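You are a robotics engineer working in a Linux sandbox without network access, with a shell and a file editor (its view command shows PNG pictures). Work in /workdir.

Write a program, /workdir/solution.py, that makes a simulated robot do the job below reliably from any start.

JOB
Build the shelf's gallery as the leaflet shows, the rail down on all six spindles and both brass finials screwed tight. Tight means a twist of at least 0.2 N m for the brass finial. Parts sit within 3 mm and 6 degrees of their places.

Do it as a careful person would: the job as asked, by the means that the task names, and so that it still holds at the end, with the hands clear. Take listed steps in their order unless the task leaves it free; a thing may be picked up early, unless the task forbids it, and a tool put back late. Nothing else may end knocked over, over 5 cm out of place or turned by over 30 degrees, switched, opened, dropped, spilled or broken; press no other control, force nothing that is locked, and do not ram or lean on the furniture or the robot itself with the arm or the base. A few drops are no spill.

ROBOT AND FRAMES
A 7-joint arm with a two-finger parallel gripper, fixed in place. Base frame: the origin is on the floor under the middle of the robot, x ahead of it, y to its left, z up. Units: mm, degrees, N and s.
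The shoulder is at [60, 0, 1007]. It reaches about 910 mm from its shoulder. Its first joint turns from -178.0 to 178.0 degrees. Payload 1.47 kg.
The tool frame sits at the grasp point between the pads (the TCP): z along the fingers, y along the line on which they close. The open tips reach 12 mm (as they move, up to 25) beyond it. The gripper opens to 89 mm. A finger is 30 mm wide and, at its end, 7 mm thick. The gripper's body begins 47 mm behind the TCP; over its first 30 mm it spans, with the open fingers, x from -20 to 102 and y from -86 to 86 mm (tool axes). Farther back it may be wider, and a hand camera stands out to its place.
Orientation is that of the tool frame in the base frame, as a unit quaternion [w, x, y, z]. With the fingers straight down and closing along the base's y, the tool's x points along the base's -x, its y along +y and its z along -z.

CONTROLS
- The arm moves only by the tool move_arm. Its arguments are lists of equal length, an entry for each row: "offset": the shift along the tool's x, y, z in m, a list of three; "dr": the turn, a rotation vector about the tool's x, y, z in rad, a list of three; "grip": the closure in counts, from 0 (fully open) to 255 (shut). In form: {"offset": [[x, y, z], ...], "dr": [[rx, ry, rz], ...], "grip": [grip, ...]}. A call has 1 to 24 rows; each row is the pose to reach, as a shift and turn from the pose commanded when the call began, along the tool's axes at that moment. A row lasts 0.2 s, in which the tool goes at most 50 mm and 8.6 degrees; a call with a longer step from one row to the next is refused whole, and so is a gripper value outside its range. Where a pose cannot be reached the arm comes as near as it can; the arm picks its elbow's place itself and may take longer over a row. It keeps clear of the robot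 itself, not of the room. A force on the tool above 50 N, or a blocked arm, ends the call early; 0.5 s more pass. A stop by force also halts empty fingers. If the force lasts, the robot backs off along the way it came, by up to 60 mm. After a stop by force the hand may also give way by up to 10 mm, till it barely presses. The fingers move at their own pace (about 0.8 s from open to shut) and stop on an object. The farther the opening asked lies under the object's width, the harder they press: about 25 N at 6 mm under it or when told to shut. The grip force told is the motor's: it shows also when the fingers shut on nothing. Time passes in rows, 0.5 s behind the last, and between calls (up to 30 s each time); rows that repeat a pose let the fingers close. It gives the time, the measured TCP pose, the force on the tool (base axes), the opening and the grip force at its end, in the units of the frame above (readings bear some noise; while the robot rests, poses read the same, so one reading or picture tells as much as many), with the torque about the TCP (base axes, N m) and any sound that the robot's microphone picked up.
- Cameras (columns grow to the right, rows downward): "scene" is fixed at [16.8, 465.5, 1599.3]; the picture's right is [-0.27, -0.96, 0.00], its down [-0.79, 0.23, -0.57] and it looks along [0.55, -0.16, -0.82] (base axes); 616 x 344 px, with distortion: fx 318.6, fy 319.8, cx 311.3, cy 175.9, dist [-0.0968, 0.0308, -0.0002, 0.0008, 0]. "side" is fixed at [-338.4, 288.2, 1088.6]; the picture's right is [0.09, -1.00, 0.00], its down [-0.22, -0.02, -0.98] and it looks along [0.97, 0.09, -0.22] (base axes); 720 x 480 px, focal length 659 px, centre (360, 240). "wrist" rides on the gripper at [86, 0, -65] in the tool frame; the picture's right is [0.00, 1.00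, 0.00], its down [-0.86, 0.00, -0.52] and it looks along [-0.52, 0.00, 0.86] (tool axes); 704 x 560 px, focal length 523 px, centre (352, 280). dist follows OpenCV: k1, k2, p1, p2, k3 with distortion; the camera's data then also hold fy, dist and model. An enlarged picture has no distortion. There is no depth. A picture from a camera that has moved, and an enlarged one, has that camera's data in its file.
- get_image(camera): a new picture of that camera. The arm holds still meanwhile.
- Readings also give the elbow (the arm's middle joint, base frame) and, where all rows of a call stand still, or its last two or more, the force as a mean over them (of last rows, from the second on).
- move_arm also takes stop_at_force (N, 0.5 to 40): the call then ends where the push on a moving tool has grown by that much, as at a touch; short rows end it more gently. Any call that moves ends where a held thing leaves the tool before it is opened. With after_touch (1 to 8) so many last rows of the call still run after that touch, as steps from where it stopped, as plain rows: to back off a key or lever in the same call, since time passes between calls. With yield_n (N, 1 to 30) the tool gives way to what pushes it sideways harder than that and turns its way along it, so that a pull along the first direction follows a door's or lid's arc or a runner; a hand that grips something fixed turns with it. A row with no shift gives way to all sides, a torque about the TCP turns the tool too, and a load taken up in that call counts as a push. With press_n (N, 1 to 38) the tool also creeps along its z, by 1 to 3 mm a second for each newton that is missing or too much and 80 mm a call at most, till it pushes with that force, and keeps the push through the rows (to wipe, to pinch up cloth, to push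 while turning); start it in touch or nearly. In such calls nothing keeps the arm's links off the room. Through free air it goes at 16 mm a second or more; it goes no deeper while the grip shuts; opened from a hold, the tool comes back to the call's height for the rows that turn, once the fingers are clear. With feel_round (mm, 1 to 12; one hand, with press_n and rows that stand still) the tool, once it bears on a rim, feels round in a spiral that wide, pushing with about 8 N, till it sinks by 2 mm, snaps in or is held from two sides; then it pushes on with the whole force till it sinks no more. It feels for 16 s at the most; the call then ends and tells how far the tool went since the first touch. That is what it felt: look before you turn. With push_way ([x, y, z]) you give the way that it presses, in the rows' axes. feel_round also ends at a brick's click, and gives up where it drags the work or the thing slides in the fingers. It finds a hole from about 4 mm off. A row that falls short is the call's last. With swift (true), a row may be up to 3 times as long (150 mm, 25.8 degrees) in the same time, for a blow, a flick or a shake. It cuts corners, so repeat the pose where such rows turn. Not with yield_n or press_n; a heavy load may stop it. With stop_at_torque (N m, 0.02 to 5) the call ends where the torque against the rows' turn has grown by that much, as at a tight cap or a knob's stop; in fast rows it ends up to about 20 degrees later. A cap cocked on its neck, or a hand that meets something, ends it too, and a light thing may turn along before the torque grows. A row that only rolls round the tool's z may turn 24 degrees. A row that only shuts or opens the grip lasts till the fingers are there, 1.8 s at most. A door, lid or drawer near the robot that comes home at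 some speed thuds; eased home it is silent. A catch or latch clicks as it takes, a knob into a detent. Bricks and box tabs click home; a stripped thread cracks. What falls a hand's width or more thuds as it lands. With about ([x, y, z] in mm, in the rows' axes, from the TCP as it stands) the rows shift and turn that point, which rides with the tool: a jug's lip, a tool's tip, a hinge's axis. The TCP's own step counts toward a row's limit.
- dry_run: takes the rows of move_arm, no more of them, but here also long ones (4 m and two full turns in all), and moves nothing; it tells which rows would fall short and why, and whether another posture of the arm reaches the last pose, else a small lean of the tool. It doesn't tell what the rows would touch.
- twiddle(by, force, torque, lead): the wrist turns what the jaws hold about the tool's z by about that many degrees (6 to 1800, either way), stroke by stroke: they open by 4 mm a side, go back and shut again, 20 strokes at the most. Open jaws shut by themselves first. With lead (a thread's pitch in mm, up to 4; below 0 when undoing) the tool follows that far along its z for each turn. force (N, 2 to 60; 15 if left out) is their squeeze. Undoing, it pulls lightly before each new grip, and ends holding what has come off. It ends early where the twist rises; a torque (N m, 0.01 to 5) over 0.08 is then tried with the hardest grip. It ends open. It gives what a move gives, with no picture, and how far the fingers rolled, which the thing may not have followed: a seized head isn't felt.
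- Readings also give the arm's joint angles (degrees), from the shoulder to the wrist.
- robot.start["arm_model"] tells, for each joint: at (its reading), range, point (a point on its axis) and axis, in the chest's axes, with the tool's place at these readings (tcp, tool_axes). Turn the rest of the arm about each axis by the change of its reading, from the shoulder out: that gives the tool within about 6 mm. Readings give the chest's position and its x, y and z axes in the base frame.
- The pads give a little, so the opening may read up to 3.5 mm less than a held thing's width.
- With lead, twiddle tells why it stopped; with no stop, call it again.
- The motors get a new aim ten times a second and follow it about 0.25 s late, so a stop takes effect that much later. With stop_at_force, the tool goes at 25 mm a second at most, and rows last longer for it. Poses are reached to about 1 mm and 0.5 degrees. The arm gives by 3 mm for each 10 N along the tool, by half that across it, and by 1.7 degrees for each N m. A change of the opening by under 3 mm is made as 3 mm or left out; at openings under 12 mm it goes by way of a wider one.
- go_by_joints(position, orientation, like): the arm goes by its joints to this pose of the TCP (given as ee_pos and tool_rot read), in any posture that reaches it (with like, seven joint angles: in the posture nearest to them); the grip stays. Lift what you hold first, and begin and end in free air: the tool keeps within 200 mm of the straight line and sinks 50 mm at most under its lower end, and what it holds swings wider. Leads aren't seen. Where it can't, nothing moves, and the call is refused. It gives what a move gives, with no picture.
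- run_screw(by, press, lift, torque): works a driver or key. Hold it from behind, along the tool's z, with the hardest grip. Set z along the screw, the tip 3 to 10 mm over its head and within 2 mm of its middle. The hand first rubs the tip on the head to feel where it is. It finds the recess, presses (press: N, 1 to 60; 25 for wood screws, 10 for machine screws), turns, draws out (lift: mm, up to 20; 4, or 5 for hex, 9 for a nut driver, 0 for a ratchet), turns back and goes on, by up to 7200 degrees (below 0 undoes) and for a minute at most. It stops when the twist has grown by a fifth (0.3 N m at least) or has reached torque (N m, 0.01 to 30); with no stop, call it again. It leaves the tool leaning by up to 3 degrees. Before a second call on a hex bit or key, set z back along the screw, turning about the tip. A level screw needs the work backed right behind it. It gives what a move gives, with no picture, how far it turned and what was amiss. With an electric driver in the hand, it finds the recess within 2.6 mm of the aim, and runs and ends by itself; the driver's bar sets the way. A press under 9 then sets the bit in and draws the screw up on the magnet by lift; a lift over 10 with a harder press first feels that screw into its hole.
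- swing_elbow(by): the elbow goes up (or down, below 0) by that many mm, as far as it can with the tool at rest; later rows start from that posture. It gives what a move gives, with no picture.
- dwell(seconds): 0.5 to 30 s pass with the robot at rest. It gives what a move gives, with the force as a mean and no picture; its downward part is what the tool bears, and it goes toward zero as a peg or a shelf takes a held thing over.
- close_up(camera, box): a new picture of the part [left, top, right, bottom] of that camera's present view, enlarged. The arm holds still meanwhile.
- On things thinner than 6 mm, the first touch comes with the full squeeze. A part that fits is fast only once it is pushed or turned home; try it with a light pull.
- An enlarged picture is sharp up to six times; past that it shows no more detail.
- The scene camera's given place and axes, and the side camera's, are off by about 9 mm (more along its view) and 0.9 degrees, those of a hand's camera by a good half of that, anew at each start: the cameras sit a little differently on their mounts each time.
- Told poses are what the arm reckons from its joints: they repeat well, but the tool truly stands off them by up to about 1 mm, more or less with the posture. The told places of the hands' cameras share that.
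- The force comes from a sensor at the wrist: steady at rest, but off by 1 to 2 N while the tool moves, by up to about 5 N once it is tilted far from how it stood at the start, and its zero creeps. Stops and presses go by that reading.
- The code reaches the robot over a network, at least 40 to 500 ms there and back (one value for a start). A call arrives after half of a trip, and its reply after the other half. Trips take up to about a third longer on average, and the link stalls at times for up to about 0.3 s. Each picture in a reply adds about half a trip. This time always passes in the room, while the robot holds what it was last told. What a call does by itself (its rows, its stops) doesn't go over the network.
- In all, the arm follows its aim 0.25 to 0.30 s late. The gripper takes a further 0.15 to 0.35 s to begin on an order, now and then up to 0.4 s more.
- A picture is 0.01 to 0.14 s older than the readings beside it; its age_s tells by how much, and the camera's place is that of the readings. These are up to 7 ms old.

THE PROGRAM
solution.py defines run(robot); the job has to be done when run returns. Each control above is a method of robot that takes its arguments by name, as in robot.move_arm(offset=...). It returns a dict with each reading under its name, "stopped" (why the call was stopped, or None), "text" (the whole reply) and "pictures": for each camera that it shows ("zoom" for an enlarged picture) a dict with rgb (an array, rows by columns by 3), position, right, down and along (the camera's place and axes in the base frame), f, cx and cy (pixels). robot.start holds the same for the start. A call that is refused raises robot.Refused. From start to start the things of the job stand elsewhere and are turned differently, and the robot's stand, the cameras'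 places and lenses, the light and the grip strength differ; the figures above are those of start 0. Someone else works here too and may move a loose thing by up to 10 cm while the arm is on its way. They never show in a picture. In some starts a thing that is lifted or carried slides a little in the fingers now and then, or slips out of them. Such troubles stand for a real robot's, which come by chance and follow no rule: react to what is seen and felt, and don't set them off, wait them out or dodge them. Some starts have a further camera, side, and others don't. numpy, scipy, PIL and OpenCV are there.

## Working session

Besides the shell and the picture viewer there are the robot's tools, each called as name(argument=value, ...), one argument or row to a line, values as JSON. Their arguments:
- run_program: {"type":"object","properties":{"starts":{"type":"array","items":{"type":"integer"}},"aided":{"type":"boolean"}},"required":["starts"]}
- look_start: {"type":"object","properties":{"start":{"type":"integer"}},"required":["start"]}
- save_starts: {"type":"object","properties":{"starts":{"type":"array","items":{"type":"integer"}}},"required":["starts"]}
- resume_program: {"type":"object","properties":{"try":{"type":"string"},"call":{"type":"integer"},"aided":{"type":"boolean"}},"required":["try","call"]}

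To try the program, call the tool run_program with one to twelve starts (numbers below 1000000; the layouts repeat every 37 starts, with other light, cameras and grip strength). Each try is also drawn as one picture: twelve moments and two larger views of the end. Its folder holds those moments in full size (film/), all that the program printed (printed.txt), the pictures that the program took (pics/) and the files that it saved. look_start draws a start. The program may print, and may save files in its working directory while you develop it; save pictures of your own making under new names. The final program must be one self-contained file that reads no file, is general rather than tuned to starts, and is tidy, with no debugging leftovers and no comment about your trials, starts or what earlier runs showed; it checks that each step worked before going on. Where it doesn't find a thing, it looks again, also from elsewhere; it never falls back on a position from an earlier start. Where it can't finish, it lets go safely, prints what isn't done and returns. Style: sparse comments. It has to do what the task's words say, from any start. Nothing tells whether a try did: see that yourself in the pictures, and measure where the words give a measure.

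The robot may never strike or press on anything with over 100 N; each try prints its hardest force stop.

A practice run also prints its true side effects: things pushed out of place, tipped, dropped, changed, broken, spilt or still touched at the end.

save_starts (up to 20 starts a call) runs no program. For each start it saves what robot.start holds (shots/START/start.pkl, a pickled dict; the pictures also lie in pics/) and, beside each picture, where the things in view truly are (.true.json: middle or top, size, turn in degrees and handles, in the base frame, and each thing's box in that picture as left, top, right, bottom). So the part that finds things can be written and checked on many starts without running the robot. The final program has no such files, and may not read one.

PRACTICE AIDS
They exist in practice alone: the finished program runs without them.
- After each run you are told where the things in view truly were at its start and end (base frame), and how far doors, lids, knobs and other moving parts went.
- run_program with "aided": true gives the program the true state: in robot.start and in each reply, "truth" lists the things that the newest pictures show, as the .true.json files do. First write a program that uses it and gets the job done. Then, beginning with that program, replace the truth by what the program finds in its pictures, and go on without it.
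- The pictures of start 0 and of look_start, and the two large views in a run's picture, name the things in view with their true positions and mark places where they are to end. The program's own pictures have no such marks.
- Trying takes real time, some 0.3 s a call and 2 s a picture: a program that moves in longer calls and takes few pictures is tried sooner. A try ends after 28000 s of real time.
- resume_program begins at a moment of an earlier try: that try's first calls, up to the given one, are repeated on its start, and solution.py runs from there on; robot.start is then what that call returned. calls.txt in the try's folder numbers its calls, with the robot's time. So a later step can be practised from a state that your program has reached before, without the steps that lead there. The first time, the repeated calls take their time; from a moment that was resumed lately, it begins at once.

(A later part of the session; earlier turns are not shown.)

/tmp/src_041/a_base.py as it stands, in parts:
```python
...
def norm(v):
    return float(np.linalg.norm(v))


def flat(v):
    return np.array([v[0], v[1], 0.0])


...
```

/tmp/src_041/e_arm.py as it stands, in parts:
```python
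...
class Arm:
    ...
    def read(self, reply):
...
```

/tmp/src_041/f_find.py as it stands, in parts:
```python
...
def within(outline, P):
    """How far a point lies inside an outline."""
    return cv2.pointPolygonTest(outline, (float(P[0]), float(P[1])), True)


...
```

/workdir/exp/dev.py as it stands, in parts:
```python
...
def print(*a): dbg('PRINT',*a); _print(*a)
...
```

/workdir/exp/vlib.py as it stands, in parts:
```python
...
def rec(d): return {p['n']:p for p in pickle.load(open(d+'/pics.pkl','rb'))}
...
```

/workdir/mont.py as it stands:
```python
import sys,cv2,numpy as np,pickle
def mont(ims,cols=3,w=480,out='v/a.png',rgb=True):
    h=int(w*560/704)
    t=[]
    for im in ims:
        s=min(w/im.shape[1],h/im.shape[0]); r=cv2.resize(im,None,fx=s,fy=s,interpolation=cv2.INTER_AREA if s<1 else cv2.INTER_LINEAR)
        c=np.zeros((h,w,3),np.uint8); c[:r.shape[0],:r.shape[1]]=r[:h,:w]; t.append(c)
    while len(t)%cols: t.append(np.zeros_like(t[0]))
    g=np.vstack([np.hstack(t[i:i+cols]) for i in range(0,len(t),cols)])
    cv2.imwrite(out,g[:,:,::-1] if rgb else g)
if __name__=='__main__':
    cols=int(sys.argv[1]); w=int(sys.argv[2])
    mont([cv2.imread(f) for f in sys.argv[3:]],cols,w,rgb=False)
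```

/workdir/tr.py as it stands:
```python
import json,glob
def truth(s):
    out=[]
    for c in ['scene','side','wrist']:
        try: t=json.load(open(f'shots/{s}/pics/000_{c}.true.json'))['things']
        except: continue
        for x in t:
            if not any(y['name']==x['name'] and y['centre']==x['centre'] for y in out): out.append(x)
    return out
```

run_program(
  starts=[59,60,61,62,63,64,65,67,68,69,70,71],
  aided=true,
)

```text
start 59: the program ran to its end; ended at 1342 s after 650 calls; force stops 0; side effects: gallery finial1 on the floor; picture: runs/045_start59/film.png
truly, at the start (base frame, mm): pine shelf board middle [454.0, 382.0, 791.0], turned -46.0 degrees; white gallery spindle middle [91.0, 523.0, 787.0], turned -44.0 degrees; green gallery spindle middle [141.0, 474.0, 787.0], turned -44.0 degrees; white gallery spindle middle [133.0, 566.0, 787.0], turned -44.0 degrees; gallery post middle [202.0, 629.0, 777.0], turned -165.0 degrees; white gallery spindle middle [556.0, 92.0, 787.0], turned -46.0 degrees; green gallery spindle middle [604.0, 42.0, 787.0], turned -46.0 degrees; white gallery spindle middle [599.0, 134.0, 787.0], turned -46.0 degrees; gallery post middle [704.0, 233.0, 768.0], turned 22.0 degrees; gallery rail middle [325.0, 283.0, 763.0], turned -44.0 degrees; brass finial middle [188.0, 530.0, 761.0], turned 136.0 degrees; brass finial middle [773.0, 174.0, 752.0], turned 22.0 degrees; rail board middle [362.0, 257.0, 748.0], turned -35.0 degrees; baluster board middle [619.0, 105.0, 749.0], turned -46.0 degrees; shelf leaflet middle [638.0, 556.0, 873.0], turned -31.0 degrees
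truly, at the end (base frame, mm): pine shelf board middle [456.0, 382.0, 791.0], turned -46.0 degrees; white gallery spindle middle [412.0, 377.0, 790.0], turned -90.0 degrees; green gallery spindle middle [377.0, 413.0, 790.0], turned -60.0 degrees; white gallery spindle middle [341.0, 452.0, 790.0], turned -61.0 degrees; gallery post middle [304.0, 488.0, 790.0], turned 172.0 degrees; white gallery spindle middle [522.0, 265.0, 790.0], turned -47.0 degrees; green gallery spindle middle [485.0, 302.0, 790.0], turned -15.0 degrees; white gallery spindle middle [449.0, 340.0, 790.0], turned -16.0 degrees; gallery post middle [558.0, 228.0, 790.0], turned 41.0 degrees; gallery rail middle [431.0, 358.0, 825.0], turned -46.0 degrees; brass finial middle [304.0, 488.0, 847.0], turned -30.0 degrees; brass finial middle [154.0, 314.0, 12.0], turned -141.0 degrees; spindle board middle [154.0, 538.0, 749.0], turned -44.0 degrees; rail board middle [362.0, 257.0, 748.0], turned -35.0 degrees
truly, parts that move: work light switch turns from -10 (shut) to 10 (open) degrees: -10 at the start, -10 to -10 on the way, -10 at the end
looking again: the arm was stopped: the held thing left the tool; the commanded pose is now the measured one
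looking again: a finial is missing
looking again: a finial is missing
looking again: a finial is missing
looking again: a finial is missing
looking again: a finial is missing
looking again: a finial is missing
not done: finial 2 is not tight

start 60: the program ran to its end; ended at 1213 s after 467 calls; force stops 0; side effects: none; picture: runs/045_start60/film.png
truly, at the start (base frame, mm): pine shelf board middle [486.0, 403.0, 791.0], turned -45.0 degrees; white gallery spindle middle [162.0, 594.0, 787.0], turned -45.0 degrees; green gallery spindle middle [212.0, 545.0, 787.0], turned -45.0 degrees; white gallery spindle middle [205.0, 636.0, 787.0], turned -45.0 degrees; gallery post middle [355.0, 609.0, 768.0], turned -137.0 degrees; white gallery spindle middle [615.0, 142.0, 787.0], turned -45.0 degrees; green gallery spindle middle [665.0, 92.0, 787.0], turned -45.0 degrees; white gallery spindle middle [658.0, 184.0, 787.0], turned -45.0 degrees; gallery post middle [593.0, 42.0, 751.0], turned -42.0 degrees; gallery rail middle [325.0, 314.0, 762.0], turned -30.0 degrees; brass finial middle [291.0, 712.0, 752.0], turned 167.0 degrees; brass finial middle [757.0, 274.0, 752.0], turned -94.0 degrees; rail board middle [368.0, 297.0, 748.0], turned -45.0 degrees; spindle board middle [226.0, 608.0, 749.0], turned -45.0 degrees; shelf leaflet middle [678.0, 608.0, 873.0], turned -45.0 degrees; baluster board middle [679.0, 156.0, 749.0], turned -45.0 degrees
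truly, at the end (base frame, mm): pine shelf board middle [486.0, 402.0, 791.0], turned -45.0 degrees; white gallery spindle middle [443.0, 396.0, 790.0], turned -74.0 degrees; green gallery spindle middle [406.0, 432.0, 790.0], turned -75.0 degrees; white gallery spindle middle [369.0, 469.0, 790.0], turned -44.0 degrees; gallery post middle [332.0, 506.0, 790.0], turned -142.0 degrees; white gallery spindle middle [479.0, 359.0, 790.0], turned -15.0 degrees; green gallery spindle middle [516.0, 323.0, 790.0], turned -30.0 degrees; white gallery spindle middle [553.0, 285.0, 790.0], turned -45.0 degrees; gallery post middle [590.0, 248.0, 790.0], turned 143.0 degrees; gallery rail middle [461.0, 377.0, 825.0], turned -45.0 degrees; brass finial middle [332.0, 506.0, 847.0], turned 8.0 degrees; brass finial middle [589.0, 248.0, 847.0], turned -41.0 degrees; spindle board middle [226.0, 608.0, 749.0], turned -45.0 degrees; rail board middle [368.0, 297.0, 748.0], turned -45.0 degrees; shelf leaflet middle [678.0, 608.0, 873.0], turned -45.0 degrees
looking again: the arm was stopped: fell short
the gallery is built

start 61: the program ran to its end; ended at 1179 s after 425 calls; force stops 0; side effects: none; picture: runs/045_start61/film.png
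truly, at the start (base frame, mm): pine shelf board middle [567.0, 372.0, 791.0], turned -45.0 degrees; white gallery spindle middle [269.0, 559.0, 787.0], turned -45.0 degrees; green gallery spindle middle [318.0, 509.0, 787.0], turned -45.0 degrees; white gallery spindle middle [311.0, 601.0, 787.0], turned -45.0 degrees; gallery post middle [190.0, 565.0, 768.0], turned 142.0 degrees; white gallery spindle middle [664.0, 52.0, 787.0], turned -45.0 degrees; green gallery spindle middle [714.0, 2.0, 787.0], turned -45.0 degrees; white gallery spindle middle [706.0, 94.0, 787.0], turned -45.0 degrees; gallery post middle [806.0, 111.0, 777.0], turned -63.0 degrees; gallery rail middle [485.0, 254.0, 763.0], turned 139.0 degrees; brass finial middle [341.0, 622.0, 761.0], turned -152.0 degrees; brass finial middle [888.0, 85.0, 752.0], turned 159.0 degrees; spindle board middle [332.0, 573.0, 749.0], turned -45.0 degrees
truly, at the end (base frame, mm): pine shelf board middle [565.0, 370.0, 791.0], turned -46.0 degrees; white gallery spindle middle [522.0, 364.0, 790.0], turned -76.0 degrees; green gallery spindle middle [487.0, 401.0, 790.0], turned -61.0 degrees; white gallery spindle middle [450.0, 438.0, 790.0], turned -31.0 degrees; gallery post middle [413.0, 476.0, 790.0], turned 127.0 degrees; white gallery spindle middle [558.0, 327.0, 790.0], turned -15.0 degrees; green gallery spindle middle [595.0, 290.0, 790.0], turned -15.0 degrees; white gallery spindle middle [631.0, 252.0, 790.0], turned -45.0 degrees; gallery post middle [667.0, 215.0, 790.0], turned -48.0 degrees; gallery rail middle [541.0, 346.0, 825.0], turned 134.0 degrees; brass finial middle [413.0, 475.0, 847.0], turned 94.0 degrees; brass finial middle [667.0, 215.0, 847.0], turned -64.0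 degrees; spindle board middle [332.0, 573.0, 749.0], turned -45.0 degrees; rail board middle [514.0, 221.0, 748.0], turned -32.0 degrees
looking again: the white spindle is not where it was
the gallery is built

start 62: the program ran to its end; ended at 1257 s after 470 calls; force stops 0; side effects: none; picture: runs/045_start62/film.png
truly, at the start (base frame, mm): pine shelf board middle [405.0, 341.0, 791.0], turned -45.0 degrees; white gallery spindle middle [92.0, 523.0, 787.0], turned -45.0 degrees; green gallery spindle middle [141.0, 474.0, 787.0], turned -45.0 degrees; white gallery spindle middle [134.0, 566.0, 787.0], turned -45.0 degrees; gallery post middle [237.0, 642.0, 751.0], turned -48.0 degrees; white gallery spindle middle [506.0, 10.0, 787.0], turned -53.0 degrees; green gallery spindle middle [547.0, -46.0, 787.0], turned -53.0 degrees; white gallery spindle middle [554.0, 46.0, 787.0], turned -53.0 degrees; gallery post middle [661.0, 216.0, 768.0], turned -39.0 degrees; gallery rail middle [281.0, 220.0, 763.0], turned -37.0 degrees; brass finial middle [13.0, 538.0, 752.0], turned 147.0 degrees; brass finial middle [629.0, 78.0, 761.0], turned -169.0 degrees; rail board middle [281.0, 220.0, 748.0], turned -37.0 degrees; baluster board middle [571.0, 15.0, 749.0], turned -53.0 degrees
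truly, at the end (base frame, mm): pine shelf board middle [407.0, 339.0, 791.0], turned -45.0 degrees; white gallery spindle middle [364.0, 333.0, 790.0], turned -162.0 degrees; green gallery spindle middle [327.0, 370.0, 790.0], turned -83.0 degrees; white gallery spindle middle [291.0, 407.0, 790.0], turned -45.0 degrees; gallery post middle [255.0, 444.0, 790.0], turned -127.0 degrees; white gallery spindle middle [473.0, 222.0, 790.0], turned -36.0 degrees; green gallery spindle middle [437.0, 260.0, 790.0], turned -23.0 degrees; white gallery spindle middle [401.0, 297.0, 790.0], turned 2.0 degrees; gallery post middle [510.0, 185.0, 790.0], turned -39.0 degrees; gallery rail middle [382.0, 315.0, 825.0], turned -45.0 degrees; brass finial middle [254.0, 444.0, 847.0], turned -20.0 degrees; brass finial middle [510.0, 185.0, 847.0], turned 90.0 degrees; baluster board middle [571.0, 15.0, 749.0], turned -53.0 degrees; rail board middle [281.0, 220.0, 748.0], turned -37.0 degrees; shelf leaflet middle [487.0, 581.0, 873.0], turned -36.0 degrees
looking again: a white spindle is missing
the gallery is built

start 63: the program ran to its end; ended at 1114 s after 426 calls; force stops 0; side effects: none; picture: runs/045_start63/film.png
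truly, at the start (base frame, mm): pine shelf board middle [500.0, 362.0, 791.0], turned -45.0 degrees; white gallery spindle middle [200.0, 635.0, 787.0], turned -66.0 degrees; green gallery spindle middle [228.0, 571.0, 787.0], turned -66.0 degrees; white gallery spindle middle [255.0, 659.0, 787.0], turned -66.0 degrees; gallery post middle [152.0, 439.0, 768.0], turned -162.0 degrees; white gallery spindle middle [615.0, 71.0, 787.0], turned -45.0 degrees; green gallery spindle middle [665.0, 22.0, 787.0], turned -45.0 degrees; white gallery spindle middle [658.0, 114.0, 787.0], turned -45.0 degrees; gallery post middle [838.0, 106.0, 768.0], turned 95.0 degrees; gallery rail middle [344.0, 211.0, 761.0], turned 119.0 degrees; brass finial middle [283.0, 507.0, 752.0], turned -15.0 degrees; brass finial middle [565.0, 28.0, 752.0], turned 151.0 degrees; rail board middle [406.0, 186.0, 748.0], turned -49.0 degrees; shelf leaflet middle [708.0, 499.0, 873.0], turned -61.0 degrees
truly, at the end (base frame, mm): pine shelf board middle [501.0, 353.0, 791.0], turned -45.0 degrees; white gallery spindle middle [457.0, 347.0, 790.0], turned -90.0 degrees; green gallery spindle middle [421.0, 382.0, 790.0], turned -96.0 degrees; white gallery spindle middle [384.0, 419.0, 790.0], turned -74.0 degrees; gallery post middle [347.0, 456.0, 790.0], turned -179.0 degrees; white gallery spindle middle [569.0, 237.0, 790.0], turned -30.0 degrees; green gallery spindle middle [532.0, 273.0, 790.0], turned 1.0 degrees; white gallery spindle middle [495.0, 309.0, 790.0], turned -30.0 degrees; gallery post middle [606.0, 199.0, 790.0], turned 113.0 degrees; gallery rail middle [476.0, 328.0, 825.0], turned 135.0 degrees; brass finial middle [346.0, 456.0, 847.0], turned -162.0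 degrees; brass finial middle [605.0, 200.0, 847.0], turned -114.0 degrees; spindle board middle [265.0, 625.0, 749.0], turned -66.0 degrees; rail board middle [406.0, 186.0, 748.0], turned -49.0 degrees; shelf leaflet middle [708.0, 499.0, 873.0], turned -61.0 degrees
the gallery is built

start 64: the program ran to its end; ended at 1335 s after 409 calls; force stops 0; side effects: none; picture: runs/045_start64/film.png
truly, at the start (base frame, mm): pine shelf board middle [461.0, 324.0, 791.0], turned -49.0 degrees; white gallery spindle middle [174.0, 611.0, 787.0], turned -59.0 degrees; green gallery spindle middle [210.0, 551.0, 787.0], turned -59.0 degrees; white gallery spindle middle [225.0, 642.0, 787.0], turned -59.0 degrees; gallery post middle [303.0, 629.0, 777.0], turned -80.0 degrees; white gallery spindle middle [719.0, 84.0, 787.0], turned -12.0 degrees; green gallery spindle middle [787.0, 69.0, 787.0], turned -12.0 degrees; white gallery spindle middle [731.0, 142.0, 787.0], turned -12.0 degrees; gallery post middle [606.0, -34.0, 768.0], turned 76.0 degrees; gallery rail middle [277.0, 321.0, 761.0], turned -43.0 degrees; brass finial middle [64.0, 495.0, 752.0], turned -125.0 degrees; brass finial middle [540.0, 54.0, 752.0], turned 76.0 degrees; rail board middle [369.0, 218.0, 748.0], turned -46.0 degrees
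truly, at the end (base frame, mm): pine shelf board middle [457.0, 319.0, 791.0], turned -49.0 degrees; white gallery spindle middle [413.0, 315.0, 790.0], turned -94.0 degrees; green gallery spindle middle [380.0, 355.0, 790.0], turned -94.0 degrees; white gallery spindle middle [346.0, 394.0, 790.0], turned -78.0 degrees; gallery post middle [311.0, 433.0, 790.0], turned -103.0 degrees; white gallery spindle middle [447.0, 276.0, 790.0], turned 28.0 degrees; green gallery spindle middle [482.0, 237.0, 790.0], turned 13.0 degrees; white gallery spindle middle [515.0, 197.0, 790.0], turned -1.0 degrees; gallery post middle [549.0, 158.0, 790.0], turned 77.0 degrees; gallery rail middle [431.0, 296.0, 825.0], turned -49.0 degrees; brass finial middle [311.0, 433.0, 847.0], turned -59.0 degrees; brass finial middle [549.0, 158.0, 847.0], turned 48.0 degrees; spindle board middle [239.0, 609.0, 749.0], turned -59.0 degrees; rail board middle [369.0, 218.0, 748.0], turned -46.0 degrees; shelf leaflet middle [656.0, 598.0, 873.0], turned -43.0 degrees
looking again: the finial is not tight
the gallery is built

start 65: the program ran to its end; ended at 953 s after 359 calls; force stops 0; side effects: none; picture: runs/045_start65/film.png
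truly, at the start (base frame, mm): pine shelf board middle [445.0, 427.0, 791.0], turned -39.0 degrees; white gallery spindle middle [138.0, 633.0, 787.0], turned -45.0 degrees; green gallery spindle middle [188.0, 583.0, 787.0], turned -45.0 degrees; white gallery spindle middle [181.0, 675.0, 787.0], turned -45.0 degrees; gallery post middle [270.0, 717.0, 777.0], turned -170.0 degrees; white gallery spindle middle [632.0, 214.0, 787.0], turned -49.0 degrees; green gallery spindle middle [678.0, 161.0, 787.0], turned -49.0 degrees; white gallery spindle middle [677.0, 253.0, 787.0], turned -49.0 degrees; gallery post middle [751.0, 260.0, 777.0], turned -149.0 degrees; gallery rail middle [343.0, 297.0, 763.0], turned -49.0 degrees; brass finial middle [92.0, 557.0, 752.0], turned 159.0 degrees; brass finial middle [525.0, 109.0, 752.0], turned -162.0 degrees; spindle board middle [202.0, 647.0, 749.0], turned -45.0 degrees; rail board middle [343.0, 297.0, 748.0], turned -49.0 degrees
truly, at the end (base frame, mm): pine shelf board middle [442.0, 427.0, 791.0], turned -38.0 degrees; white gallery spindle middle [318.0, 480.0, 790.0], turned -53.0 degrees; green gallery spindle middle [359.0, 448.0, 790.0], turned -68.0 degrees; white gallery spindle middle [400.0, 416.0, 790.0], turned -69.0 degrees; gallery post middle [277.0, 512.0, 790.0], turned 180.0 degrees; white gallery spindle middle [522.0, 319.0, 790.0], turned -42.0 degrees; green gallery spindle middle [481.0, 352.0, 790.0], turned -28.0 degrees; white gallery spindle middle [440.0, 383.0, 790.0], turned -13.0 degrees; gallery post middle [563.0, 287.0, 790.0], turned -120.0 degrees; gallery rail middle [420.0, 400.0, 825.0], turned -38.0 degrees; brass finial middle [277.0, 512.0, 847.0], turned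 48.0 degrees; brass finial middle [563.0, 286.0, 847.0], turned 161.0 degrees; spindle board middle [202.0, 647.0, 749.0], turned -45.0 degrees; rail board middle [343.0, 297.0, 748.0], turned -49.0 degrees; shelf leaflet middle [615.0, 635.0, 873.0], turned -33.0 degrees
the gallery is built

start 67: the program ran to its end; ended at 1168 s after 408 calls; force stops 0; side effects: none; picture: runs/045_start67/film.png
truly, at the start (base frame, mm): pine shelf board middle [416.0, 435.0, 791.0], turned -37.0 degrees; white gallery spindle middle [101.0, 624.0, 787.0], turned -47.0 degrees; green gallery spindle middle [149.0, 573.0, 787.0], turned -47.0 degrees; white gallery spindle middle [145.0, 665.0, 787.0], turned -47.0 degrees; gallery post middle [-5.0, 548.0, 768.0], turned -45.0 degrees; white gallery spindle middle [527.0, 137.0, 787.0], turned -41.0 degrees; green gallery spindle middle [580.0, 91.0, 787.0], turned -41.0 degrees; white gallery spindle middle [567.0, 182.0, 787.0], turned -41.0 degrees; gallery post middle [756.0, 178.0, 768.0], turned 23.0 degrees; gallery rail middle [277.0, 309.0, 763.0], turned -41.0 degrees; brass finial middle [62.0, 674.0, 754.0], turned 122.0 degrees; brass finial middle [606.0, 64.0, 761.0], turned 74.0 degrees; spindle board middle [165.0, 636.0, 749.0], turned -47.0 degrees; rail board middle [277.0, 309.0, 748.0], turned -41.0 degrees
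truly, at the end (base frame, mm): pine shelf board middle [415.0, 430.0, 791.0], turned -38.0 degrees; white gallery spindle middle [374.0, 418.0, 790.0], turned -83.0 degrees; green gallery spindle middle [333.0, 450.0, 790.0], turned -70.0 degrees; white gallery spindle middle [292.0, 482.0, 790.0], turned -70.0 degrees; gallery post middle [251.0, 514.0, 790.0], turned -69.0 degrees; white gallery spindle middle [496.0, 322.0, 790.0], turned -33.0 degrees; green gallery spindle middle [455.0, 354.0, 790.0], turned -18.0 degrees; white gallery spindle middle [414.0, 386.0, 790.0], turned -3.0 degrees; gallery post middle [537.0, 290.0, 790.0], turned 46.0 degrees; gallery rail middle [394.0, 403.0, 825.0], turned -38.0 degrees; brass finial middle [251.0, 515.0, 847.0], turned 177.0 degrees; brass finial middle [537.0, 291.0, 847.0], turned 131.0 degrees; rail board middle [277.0, 309.0, 748.0], turned -41.0 degrees; baluster board middle [590.0, 155.0, 749.0], turned -41.0 degrees; shelf leaflet middle [567.0, 660.0, 873.0], turned -35.0 degrees
looking again: the finial is not where it was
the gallery is built

start 68: the program ran to its end; ended at 1170 s after 410 calls; force stops 0; side effects: none; picture: runs/045_start68/film.png
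truly, at the start (base frame, mm): pine shelf board middle [594.0, 398.0, 791.0], turned -47.0 degrees; white gallery spindle middle [282.0, 568.0, 787.0], turned -45.0 degrees; green gallery spindle middle [331.0, 518.0, 787.0], turned -45.0 degrees; white gallery spindle middle [325.0, 610.0, 787.0], turned -45.0 degrees; gallery post middle [200.0, 507.0, 768.0], turned -133.0 degrees; white gallery spindle middle [684.0, 77.0, 787.0], turned -39.0 degrees; green gallery spindle middle [739.0, 33.0, 787.0], turned -39.0 degrees; white gallery spindle middle [722.0, 124.0, 787.0], turned -39.0 degrees; gallery post middle [858.0, 183.0, 768.0], turned 141.0 degrees; gallery rail middle [368.0, 310.0, 752.0], turned -56.0 degrees; brass finial middle [434.0, 629.0, 761.0], turned -156.0 degrees; brass finial middle [778.0, 76.0, 761.0], turned -135.0 degrees
truly, at the end (base frame, mm): pine shelf board middle [592.0, 396.0, 791.0], turned -47.0 degrees; white gallery spindle middle [549.0, 392.0, 790.0], turned -77.0 degrees; green gallery spindle middle [513.0, 430.0, 790.0], turned -62.0 degrees; white gallery spindle middle [478.0, 468.0, 790.0], turned -47.0 degrees; gallery post middle [443.0, 506.0, 790.0], turned -144.0 degrees; white gallery spindle middle [584.0, 354.0, 790.0], turned -12.0 degrees; green gallery spindle middle [619.0, 315.0, 790.0], turned -12.0 degrees; white gallery spindle middle [654.0, 277.0, 790.0], turned -26.0 degrees; gallery post middle [690.0, 238.0, 790.0], turned 153.0 degrees; gallery rail middle [566.0, 373.0, 825.0], turned -47.0 degrees; brass finial middle [443.0, 507.0, 847.0], turned 63.0 degrees; brass finial middle [689.0, 239.0, 847.0], turned -67.0 degrees; spindle board middle [346.0, 581.0, 749.0], turned -45.0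 degrees; shelf leaflet middle [756.0, 608.0, 873.0], turned -51.0 degrees; rail board middle [503.0, 249.0, 748.0], turned -42.0 degrees
the gallery is built

start 69: the program ran to its end; ended at 1140 s after 394 calls; force stops 0; side effects: none; picture: runs/045_start69/film.png
truly, at the start (base frame, mm): pine shelf board middle [445.0, 284.0, 791.0], turned -44.0 degrees; white gallery spindle middle [97.0, 470.0, 787.0], turned -28.0 degrees; green gallery spindle middle [159.0, 436.0, 787.0], turned -28.0 degrees; white gallery spindle middle [126.0, 523.0, 787.0], turned -28.0 degrees; gallery post middle [230.0, 658.0, 768.0], turned 18.0 degrees; white gallery spindle middle [580.0, 36.0, 787.0], turned -45.0 degrees; green gallery spindle middle [629.0, -14.0, 787.0], turned -45.0 degrees; white gallery spindle middle [622.0, 78.0, 787.0], turned -45.0 degrees; gallery post middle [613.0, -98.0, 768.0], turned 95.0 degrees; gallery rail middle [415.0, 56.0, 761.0], turned -57.0 degrees; brass finial middle [62.0, 366.0, 752.0], turned 22.0 degrees; brass finial middle [751.0, 124.0, 752.0], turned 95.0 degrees; baluster board middle [643.0, 50.0, 749.0], turned -45.0 degrees; rail board middle [327.0, 172.0, 748.0], turned -51.0 degrees
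truly, at the end (base frame, mm): pine shelf board middle [443.0, 282.0, 791.0], turned -44.0 degrees; white gallery spindle middle [326.0, 347.0, 790.0], turned -44.0 degrees; green gallery spindle middle [364.0, 311.0, 790.0], turned -58.0 degrees; white gallery spindle middle [400.0, 275.0, 790.0], turned -72.0 degrees; gallery post middle [289.0, 384.0, 790.0], turned 3.0 degrees; white gallery spindle middle [513.0, 167.0, 790.0], turned -29.0 degrees; green gallery spindle middle [476.0, 203.0, 790.0], turned -14.0 degrees; white gallery spindle middle [438.0, 239.0, 790.0], turned -29.0 degrees; gallery post middle [550.0, 130.0, 790.0], turned 128.0 degrees; gallery rail middle [419.0, 257.0, 825.0], turned -44.0 degrees; brass finial middle [288.0, 384.0, 847.0], turned -84.0 degrees; brass finial middle [550.0, 131.0, 847.0], turned 3.0 degrees; spindle board middle [154.0, 501.0, 749.0], turned -28.0 degrees; rail board middle [327.0, 172.0, 748.0], turned -51.0 degrees
the gallery is built

start 70: the program ran to its end; ended at 1320 s after 643 calls; force stops 0; side effects: gallery finial1 on the floor; picture: runs/045_start70/film.png
truly, at the start (base frame, mm): pine shelf board middle [535.0, 313.0, 791.0], turned -59.0 degrees; white gallery spindle middle [199.0, 485.0, 787.0], turned -46.0 degrees; green gallery spindle middle [248.0, 435.0, 787.0], turned -46.0 degrees; white gallery spindle middle [242.0, 527.0, 787.0], turned -46.0 degrees; gallery post middle [403.0, 553.0, 768.0], turned 39.0 degrees; white gallery spindle middle [632.0, -6.0, 787.0], turned -49.0 degrees; green gallery spindle middle [679.0, -58.0, 787.0], turned -49.0 degrees; white gallery spindle middle [677.0, 34.0, 787.0], turned -49.0 degrees; gallery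 post middle [770.0, 130.0, 768.0], turned -27.0 degrees; gallery rail middle [389.0, 174.0, 763.0], turned -43.0 degrees; brass finial middle [134.0, 464.0, 754.0], turned -136.0 degrees; brass finial middle [631.0, -65.0, 761.0], turned -73.0 degrees; rail board middle [389.0, 174.0, 748.0], turned -43.0 degrees; shelf leaflet middle [678.0, 525.0, 873.0], turned -51.0 degrees; baluster board middle [697.0, 4.0, 749.0], turned -49.0 degrees; spindle board middle [263.0, 499.0, 749.0], turned -46.0 degrees
truly, at the end (base frame, mm): pine shelf board middle [535.0, 313.0, 791.0], turned -59.0 degrees; white gallery spindle middle [492.0, 317.0, 790.0], turned -107.0 degrees; green gallery spindle middle [465.0, 362.0, 790.0], turned -59.0 degrees; white gallery spindle middle [438.0, 406.0, 790.0], turned -60.0 degrees; gallery post middle [412.0, 451.0, 790.0], turned 24.0 degrees; white gallery spindle middle [573.0, 184.0, 790.0], turned -46.0 degrees; green gallery spindle middle [546.0, 229.0, 790.0], turned -16.0 degrees; white gallery spindle middle [519.0, 273.0, 790.0], turned -16.0 degrees; gallery post middle [600.0, 140.0, 790.0], turned -26.0 degrees; gallery rail middle [506.0, 295.0, 825.0], turned -59.0 degrees; brass finial middle [411.0, 450.0, 847.0], turned 147.0 degrees; brass finial middle [381.0, -138.0, 14.0], turned 143.0 degrees; spindle board middle [264.0, 498.0, 749.0], turned -46.0 degrees; rail board middle [389.0, 174.0, 748.0], turned -43.0 degrees
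looking again: the arm was stopped: the held thing left the tool; the commanded pose is now the measured one
looking again: a finial is missing
looking again: a finial is missing
looking again: a finial is missing
looking again: a finial is missing
looking again: a finial is missing
looking again: a finial is missing
not done: finial 2 is not tight

start 71: the program ran to its end; ended at 1297 s after 447 calls; force stops 0; side effects: none; picture: runs/045_start71/film.png
truly, at the start (base frame, mm): pine shelf board middle [471.0, 455.0, 791.0], turned -44.0 degrees; white gallery spindle middle [127.0, 598.0, 787.0], turned -38.0 degrees; green gallery spindle middle [183.0, 555.0, 787.0], turned -38.0 degrees; white gallery spindle middle [164.0, 646.0, 787.0], turned -38.0 degrees; gallery post middle [163.0, 745.0, 768.0], turned -146.0 degrees; white gallery spindle middle [695.0, 233.0, 787.0], turned -52.0 degrees; green gallery spindle middle [738.0, 178.0, 787.0], turned -52.0 degrees; white gallery spindle middle [742.0, 270.0, 787.0], turned -52.0 degrees; gallery post middle [782.0, 197.0, 777.0], turned -4.0 degrees; gallery rail middle [413.0, 255.0, 761.0], turned 117.0 degrees; brass finial middle [290.0, 651.0, 761.0], turned -93.0 degrees; brass finial middle [654.0, 181.0, 752.0], turned -6.0 degrees; spindle board middle [189.0, 620.0, 749.0], turned -38.0 degrees; rail board middle [378.0, 279.0, 748.0], turned -46.0 degrees
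truly, at the end (base frame, mm): pine shelf board middle [464.0, 454.0, 791.0], turned -44.0 degrees; white gallery spindle middle [420.0, 447.0, 790.0], turned -86.0 degrees; green gallery spindle middle [383.0, 484.0, 790.0], turned -51.0 degrees; white gallery spindle middle [346.0, 520.0, 790.0], turned -49.0 degrees; gallery post middle [309.0, 556.0, 790.0], turned -160.0 degrees; white gallery spindle middle [532.0, 338.0, 790.0], turned -41.0 degrees; green gallery spindle middle [494.0, 375.0, 790.0], turned -25.0 degrees; white gallery spindle middle [457.0, 411.0, 790.0], turned -24.0 degrees; gallery post middle [570.0, 302.0, 790.0], turned 8.0 degrees; gallery rail middle [439.0, 430.0, 825.0], turned 136.0 degrees; brass finial middle [309.0, 556.0, 847.0], turned 103.0 degrees; brass finial middle [569.0, 302.0, 847.0], turned 2.0 degrees; shelf leaflet middle [562.0, 699.0, 873.0], turned -31.0 degrees; spindle board middle [189.0, 620.0, 749.0], turned -38.0 degrees; rail board middle [378.0, 279.0, 748.0], turned -46.0 degrees
looking again: the white spindle is not where it was
the gallery is built
```

```bash
cd /workdir && ./sm 045; for s in 59 70; do echo == $s; n=$(grep -n "held thing left" runs/045_start$s/log.txt | head -1 | cut -d: -f1); sed -n "$((n-14)),$((n+2))p" runs/045_start$s/log.txt | cut -c1-200; done
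```

```text
== 045_start59 END calls 650 pics 240 real 1692 cpu 452 rods:1 press:4 feel:0 restage:3 astray:0 high:124
222:the arm was stopped: the held thing left the tool|301:a finial is missing|315:a finial is missing|329:a finial is missing|343:a finial is missing|357:a finial is missing|371:a finial is missing|373:not done: finial 2 is not tight|
== 045_start60 END calls 463 pics 123 real 1410 cpu 126 rods:1 press:6 feel:0 restage:4 astray:1 high:199
187:the arm was stopped: fell short|364:the gallery is built|
== 045_start61 END calls 425 pics 121 real 1422 cpu 138 rods:1 press:3 feel:0 restage:3 astray:0 high:131
11:the white spindle is not where it was|312:the gallery is built|
== 045_start62 END calls 469 pics 133 real 1509 cpu 167 rods:1 press:7 feel:1 restage:4 astray:0 high:162
172:a white spindle is missing|351:the gallery is built|
== 045_start63 END calls 424 pics 105 real 1363 cpu 101 rods:1 press:6 feel:4 restage:3 astray:1 high:127
334:the gallery is built|
== 045_start64 END calls 409 pics 111 real 1603 cpu 107 rods:1 press:3 feel:0 restage:2 astray:1 high:131
277:the finial is not tight|300:the gallery is built|
== 045_start65 END calls 359 pics 96 real 1248 cpu 113 rods:1 press:6 feel:0 restage:2 astray:0 high:139
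278:the gallery is built|
== 045_start67 END calls 408 pics 110 real 1355 cpu 97 rods:1 press:10 feel:0 restage:3 astray:0 high:124
261:the finial is not where it was|315:the gallery is built|
== 045_start68 END calls 410 pics 111 real 1413 cpu 112 rods:1 press:3 feel:0 restage:2 astray:0 high:149
300:the gallery is built|
== 045_start69 END calls 390 pics 101 real 1331 cpu 84 rods:1 press:3 feel:0 restage:3 astray:2 high:140
313:the gallery is built|
== 045_start70 END calls 643 pics 234 real 1526 cpu 324 rods:3 press:4 feel:0 restage:4 astray:0 high:125
238:the arm was stopped: the held thing left the tool|316:a finial is missing|330:a finial is missing|344:a finial is missing|358:a finial is missing|372:a finial is missing|386:a finial is missing|388:not done: finial 2 is not tight|
== 045_start71 END calls 447 pics 125 real 1546 cpu 141 rods:1 press:11 feel:1 restage:3 astray:0 high:147
31:the white spindle is not where it was|325:the gallery is built|
== 59
      < land 0.87  8s
      #278 move_arm 2  p [631.2 -59.5 773. ] F [-0.1 -0.2  0.1] w 31.5 
      #279 move_arm 4  p [630.8 -59.  827.5] F [-0.4 -0.5 -0.2] w 31.5 
    < set_down finial@[626.  -68.1 760.6]/10  9s
  < restage finial@[626.  -68.1 760.6]/10  21s
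  < inspect finial@[626.9 -66.6 758.2]/0 share 0.75 d [-0.   -0.02  0.03] r [ 0.66 -0.68  0.  ] [281, 284] 4s
  < grasp (2.59 G(psi0 lean0 x0 z16 open38.8 w25))  
  #285 move_arm 2  p [ 612.3 -167.   844.1] F [ 1.1  0.1 -0.1] w 38.5 
  hover fit share 0.85 d [-0.13 -0.01 -0.31] r [-1.5   1.97  0.  ] [289]
  #290 move_arm 1  p [627.  -66.8 829.5] F [0.7 0.  0. ] w 38.5 
  #291 move_arm 17 {'stop_at_force': 4.0} p [626.8 -66.9 774.5] F [ 0.5 -0.1  0. ] w 38.5 
  #292 move_arm 2  p [626.8 -66.9 774.4] F [ 0.5 -0.2 -0.1] w 24.8 
  #293 move_arm 8  p [626.3 -66.7 829.7] F [ 0.6 -0.1  0. ] w 24.8 
    route [54, 54, 123, 123] turn 31
    #294 go_by_joints   p [626.3 -66.7 829.7] F [0.7 0.  0. ] w 0.0 the held thing left the tool; the commanded pose is now the measured one
    #295 dwell  {'seconds': 0.5} p [626.3 -66.7 829.7] F [0.5 0.  0. ] w 0.0 
    ! line_up the arm was stopped: the held thing left the tool; the commanded pose is now the measured one
== 70
    < set_down finial@[ 83.8 509.4 752.2]/104  9s
  < restage finial@[ 83.8 509.4 752.2]/104  18s
  < inspect finial@[ 82.4 518.4 752.5]/74 share 0.80 d [-0.    0.    0.01] r [-0.03  0.23  0.  ] [292, 294] 6s
  < grasp (inf None)  
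  > restage finial@[ 82.4 518.4 752.5]/74 1
    < grasp (90.31 G(psi-48 lean26 x-6 z18 open38.8 w25))  20s
    #295 move_arm 2  p [107.1 510.2 885.9] F [0.1 0.  1. ] w 38.5 
    hover fit share 0.87 d [-0.38  0.67 -0.35] r [-0.13 -0.42  0.  ] [298]
    #299 move_arm 1  p [ 82.3 515.8 826.5] F [0.4 0.9 1.6] w 38.5 
    #300 move_arm 16 {'stop_at_force': 4.0} p [ 82.1 515.9 771.6] F [0.6 1.  1.7] w 38.5 
    #301 move_arm 2  p [ 82.  515.9 771.7] F [0.6 1.3 2.1] w 24.8 
    #302 move_arm 8  p [ 82.3 515.7 826.3] F [0.5 1.2 1.7] w 18.0 
    > set_down list15 True
        route [54, 54, 54, 29] turn 82
        #303 go_by_joints   p [ 82.4 515.9 826.5] F [0.5 1.2 1.4] w 0.0 the held thing left the tool; the commanded pose is now the measured one
        #304 dwell  {'seconds': 0.5} p [ 82.4 515.9 826.4] F [0.5 0.9 1.5] w 0.0 
        ! land the arm was stopped: the held thing left the tool; the commanded pose is now the measured one
```

```bash
cd /workdir && for f in runs/0[2-4]*/log.txt; do grep -H -B3 "left the tool" $f | grep -E "^runs.*#[0-9]+ .*left the tool" | sed 's/runs.//; s/.log.txt: */ /; s/; the commanded.*//; s/the held thing left the tool//' | cut -c1-120; done; for s in 59 70; do grep -E "^($(grep -m1 -o '#[0-9]* go_by_joints.*left the tool' runs/045_start$s/log.txt | grep -o '^#[0-9]*' | tr -d '#')) " -B4 -A2 runs/045_start$s/calls.txt; done
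```

```text
021_start29 #87 move_arm 8  p [413.4  96.8 791.4] F [-0.4  0.   0. ] w 0.0 stopped in row 5: 
022_start29 #47 move_arm 8  p [413.3  96.9 829.1] F [0.  0.4 0. ] w 0.0 stopped in row 8: 
024_start16 #199 go_by_joints   p [602.6 208.2 905.7] F [0.6 3.5 1.2] w 0.0 
025_start1 #57 go_by_joints   p [ 715.1  202.6 1106. ] F [-2.7 -0.8  8.4] w 0.0 
025_start12 #457 go_by_joints   p [103.3 537.3 856.3] F [-0.3  0.2  0.3] w 0.0 
025_start7 #367 move_arm 8  p [551.4 141.5 828.7] F [ 0.2 -0.5 -0.2] w 0.0 stopped in row 8: 
025_start7 #427 go_by_joints   p [100.9 569.5 851.1] F [-1.4 -0.9  0.2] w 0.0 
027_start1 #56 go_by_joints   p [ 714.7  207.9 1083.3] F [0.2 0.4 0.3] w 0.0 
029_start50 #244 move_arm 6  p [374.5 278.3 777.7] F [ 0.5 -0.8  2. ] w 0.0 stopped in row 6: 
029_start50 #348 go_by_joints   p [516.4 264.3 908.1] F [ 0.3 -0.6  0.4] w 0.0 
034_start128 #56 go_by_joints   p [668.3 188.8 913. ] F [-0.4 -0.3  0.3] w 0.0 
034_start50 #369 go_by_joints   p [628.2 119.1 823.9] F [-0.3  0.3  0.2] w 0.0 
035_start31 #328 move_arm 8  p [424.1 622.6 797.9] F [-0.1 -0.4 -0.9] w 0.0 stopped in row 6: 
035_start32 #252 go_by_joints   p [445.3 180.3 875.9] F [-3.5  7.   1.4] w 0.0 
041_start54 #264 go_by_joints   p [471.  403.  896.6] F [0.  0.  0.1] w 0.0 
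041_start54 #335 go_by_joints   p [389.4 320.3 813.5] F [-0.4 -0.1  0.3] w 0.0 
041_start73 #129 go_by_joints   p [378.9 309.9 842.2] F [-0.3 -0.2 -2.8] w 0.0 
042_start29 #49 move_arm 8  p [416.2  93.1 828.4] F [0.2 0.4 0.1] w 0.0 stopped in row 8: 
045_start59 #294 go_by_joints   p [626.3 -66.7 829.7] F [0.7 0.  0. ] w 0.0 
045_start70 #303 go_by_joints   p [ 82.4 515.9 826.5] F [0.5 1.2 1.4] w 0.0 
290 483.2 s move_arm
291 487.2 s move_arm
292 488.8 s move_arm
293 491.0 s move_arm
294 491.6 s go_by_joints
295 492.7 s dwell
296 494.3 s move_arm
299 531.8 s move_arm
300 535.6 s move_arm
301 537.3 s move_arm
302 539.6 s move_arm
303 540.4 s go_by_joints
304 541.5 s dwell
305 543.2 s move_arm
```

```bash
cd /workdir && cat > /tmp/sl.py <<'E'
exec(open('/workdir/exp/vlib.py').read())
for f in sorted(glob.glob('runs/0[2-4]*/log.txt')):
    d=f[:-8]; L=open(f).read().split('\n')
    for i,l in enumerate(L):
        m=re.search(r'#(\d+) (\w+).* p \[(.*?)\].*left the tool',l)
        if not m: continue
        n=int(m[1]); P=np.array(m[3].split(),float)
        try: R=rec(d)
        except Exception: continue
        def things(ns):
            out=[]
            for k in ns:
                for t in R[k].get('truth') or []:
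                    if any(w in t['name'] for w in ('finial','gallery')) and 'board' not in t['name'] and 'leaflet' not in t['name']:
                        c=np.array(t.get('centre') or t.get('middle'))
                        if all(norm(c-o[1])>8 for o in out): out.append((t['name'],c))
            return out
        before=things([k for k in R if k<n]); after=things([k for k in R if n<k<n+45])
        new=[(a,c) for a,c in after if all(norm(c-b[1])>8 for b in before) and abs(c[2]-790)>2 and c[2]<820]
        top=R[max(R)].get('top')
        e=(lambda p: round(within(top,p))) if top is not None else (lambda p:None)
        print(d[5:],n,m[2][:4],P.round(),'edge',e(P),[(a[-12:],c.round().tolist(),round(norm(flat(c-P))),e(c)) for a,c in new])
E
python3 /tmp/sl.py
```

```text
021_start29 87 move [413.  97. 791.] edge 30 []
022_start29 47 move [413.  97. 829.] edge 29 []
024_start16 199 go_b [603. 208. 906.] edge 243 [('gallery post', [694.0, 286.0, 751.0], 120, 256)]
025_start1 57 go_b [ 715.  203. 1106.] edge 269 [('lery spindle', [673.0, -413.0, 8.0], 617, -208)]
025_start12 457 go_b [103. 537. 856.] edge 122 [('brass finial', [27.0, 570.0, 752.0], 83, 69), ('brass finial', [75.0, 515.0, 755.0], 36, 86)]
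025_start7 367 move [551. 142. 829.] edge 206 []
025_start7 427 go_b [101. 570. 851.] edge 167 [('brass finial', [18.0, 549.0, 752.0], 85, 117)]Traceback (most recent call last):
  File "/tmp/sl.py", line 20, in <module>
    top=R[max(R)].get('top')
          ~~~^^^
ValueError: max() iterable argument is empty
```

```bash
cd /workdir && for s in 60 61 62 64 67 71; do echo == $s; n=$(grep -n "PRINT looking" runs/045_start$s/log.txt | head -1 | cut -d: -f1); sed -n "$((n-9)),$((n-1))p" runs/045_start$s/log.txt | cut -c1-420; done
```

```text
== 60
      route [55, 150, 149, 117] turn 98
      REFUSED go_by_joints it found no way there; nothing moved [ 74.57 -30.43 -31.2  160.68 -28.72  18.04  97.  ] [318.19 304.5  930.25] [ 33.6  -1.   -2.3 151.7 -97.2 -12.3 160.5]
      REFUSED go_by_joints it found no way there; nothing moved [ 54.09 -15.72 -16.75 156.19 -62.96   2.87 128.75] [359.33 314.6  913.51] [ 33.6  -1.   -2.3 151.7 -97.2 -12.3 160.5]
      #252 move_arm 3  p [347.5 316.  878.4] F [-0.1  0.1 -0.5] w 21.8 
      #253 move_arm 2  p [358.6 314.5 910.3] F [-0.5 -0.3 -1.1] w 21.8 
      #254 move_arm 1  p [358.3 314.6 910. ] F [-0.6 -0.1 -1.3] w 21.8 
      ! line_up the arm was stopped: fell short
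    ! mount_rail the arm was stopped: fell short
  ! handle_rail the arm was stopped: fell short
== 61
  < fit_rail (T[485.7 253.7 763.4] z[-0.    0.01  1.  ] 0.96)  21s
< take_stock None table 739.5 rail T[485.7 253.7 763.4] z[-0.    0.01  1.  ] boards 3 leaflet True parts green spindle@[318.3 509.4 787.5]/0 green spindle@[714.1   2.6 787.5]/0 post@[190.  566.2 767.8]/0 post@[806.2 110.7 776.9]/1 finial@[891.6  83.3 752.6]/78 finial@[339.  621.8 761.1]/92 white spindle@[268.8 559.2 787.2]/0 white spindle@[664.3  51.7 788.3]/0 white spindle@[311.3 601.8 787.3]/1 white spindle@[706.3 
> handle_rail
    < fit_rail (T[485.6 252.8 763.1] z[-0.   -0.01  1.  ] 0.96)  17s
  < inspect_rail None T[485.6 252.8 763.1] z[-0.   -0.01  1.  ] 37s
  < rail_grasp (33.12 G(psi0 lean0 x0 z18 open36.0 w22))  
> seat_next
    ! inspect the white spindle is not where it was
  ! seat_next the white spindle is not where it was
== 62
  < line_up T[243.1 463.9 799. ] z[ 0.34 -0.58 -0.74]  11s
  #242 move_arm 1  p [242.9 463.8 899. ] F [-0.9 -0.2  0.6] w 21.1 
  #243 move_arm 10 {'stop_at_force': 3} p [242.7 464.  874. ] F [-0.9 -0.3  0.4] w 21.1 
  #244 move_arm 21 {'stop_at_force': 5} p [243.2 464.  798.6] F [-1.  -0.3  1.1] w 21.1 stopped in row 20: TOUCH
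  #245 move_arm 2  p [243.2 464.  798.6] F [-0.7 -0.1  0.7] w 30.3 
  #246 move_arm 5  p [242.9 464.2 873.2] F [-0.9 -0.3  0.4] w 30.3 
  standing post -0.27 share 0.88 d [-0.7   1.09 -0.27] r [ 0.09 -0.22 -0.  ] [247]
> seat_next
  ! seat_next a white spindle is missing
== 64
    #363 twiddle  {'by': 1080, 'force': 15, 'torque': 0.3, 'lead': 1} p [314.1 434.1 870.7] F [0.5 0.4 0.3] w 37.2  mean force: [0.38, 0.47, 0.23] ft_torque: [-0.09, 0.1, 0.0] fingers rolled: 1060.0 strokes: 7
    #364 twiddle  {'by': 1080, 'force': 15, 'torque': 0.3, 'lead': 1} p [314.  434.5 869.2] F [0.6 0.4 0.2] w 36.4  mean force: [0.55, 0.4, 0.32] ft_torque: [-0.09, 0.1, 0.02] fingers rolled: 890.0 strokes: 6
    #365 twiddle  {'by': 1080, 'force': 15, 'torque': 0.3, 'lead': 1} p [313.  433.6 868.3] F [0.4 0.3 0. ] w 37.2  mean force: [0.36, 0.35, 0.0] ft_torque: [-0.07, 0.06, 0.01] fingers rolled: 442.0 strokes: 8
    #366 twiddle  {'by': 1080, 'force': 15, 'torque': 0.3, 'lead': 1} p [312.7 433.7 868.1] F [ 0.4  0.4 -0.1] w 37.2  mean force: [0.31, 0.32, -0.04] ft_torque: [-0.09, 0.06, 0.01] fingers rolled: 439.0 strokes: 8
    #367 move_arm 4  p [313.1 433.1 922.6] F [ 0.4  0.1 -0.2] w 37.6 
    < track_shelf True share 0.84 d [ 5.66 -1.83 -0.15] r [0.   0.   0.62] [369, 371] 
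    standing finial -2.21 share 0.87 d [-0.22 -0.2  -2.21] r [ 0.65  0.1  -0.  ] [369, 371]
    ! screw the finial is not tight
  ! cap_next the finial is not tight
== 67
    #326 twiddle  {'by': 1080, 'force': 15, 'torque': 0.3, 'lead': 1} p [249.9 515.5 869.3] F [-0.3  0.1 -0.3] w 37.2  mean force: [-0.1, 0.13, -0.5] ft_torque: [-0.01, -0.04, 0.01] fingers rolled: 1060.0 strokes: 7
    #327 twiddle  {'by': 1080, 'force': 15, 'torque': 0.3, 'lead': 1} p [250.8 514.2 865.8] F [-0.1 -0.2 -0.4] w 37.2  mean force: [0.21, -0.72, -0.33] ft_torque: [0.04, -0.02, 0.01] fingers rolled: 890.0 strokes: 6
    #328 twiddle  {'by': 1080, 'force': 15, 'torque': 0.3, 'lead': 1} p [250.8 514.6 866.6] F [ 0.1 -0.4 -0.2] w 37.2 it turns too hard, or the strokes slip, at about 0.29 N m mean force: [0.08, -0.24, -0.39] ft_torque: [0.07, 0.01, 0.0] fingers rolled: 240.0 strokes: 4 stopped: it turns too hard, or the strokes slip, at about 0.29 N m
    #329 move_arm 4  p [249.9 514.8 921.7] F [ 0.  -0.3 -0.2] w 37.2 
    < track_shelf True share 0.72 d [6.99 0.55 0.4 ] r [0.   0.   0.23] [331, 333] 
    standing finial -2.21 share 0.77 d [-0.05  0.08 -2.21] r [-0.59  0.12 -0.  ] [331, 333]
> cap_next
    ! inspect the finial is not where it was
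  ! cap_next the finial is not where it was
== 71
  #62 move_arm 10 {'stop_at_force': 3} p [536.7 338.8 813.1] F [0.6 0.  0.2] w 15.5 stopped in row 10: TOUCH
  #63 move_arm 10 {'press_n': 6, 'push_way': [-0.19974016051366714, 0.0065520693037988695, 0.9798269942473589], 'yield_n': 1} p [536.6 338.5 807.4] F [ 0.7 -0.4  5.4] w 15.5 
  #64 move_arm 3 {'stop_at_force': 5} p [535.8 337.8 807.5] F [ 0.6 -0.2  0.6] w 15.5 stopped in row 3: TOUCH
  #65 move_arm 2  p [535.2 337.5 807.5] F [0.3 0.1 0.4] w 23.0 
  #66 move_arm 5  p [535.7 337.  882.1] F [0.2 0.1 0.2] w 23.0 
  standing white spindle 0.40 share 0.87 d [-0.84 -1.37  0.4 ] r [-0.04  0.09  0.  ] [67]
> seat_next
    ! inspect the white spindle is not where it was
  ! seat_next the white spindle is not where it was
```

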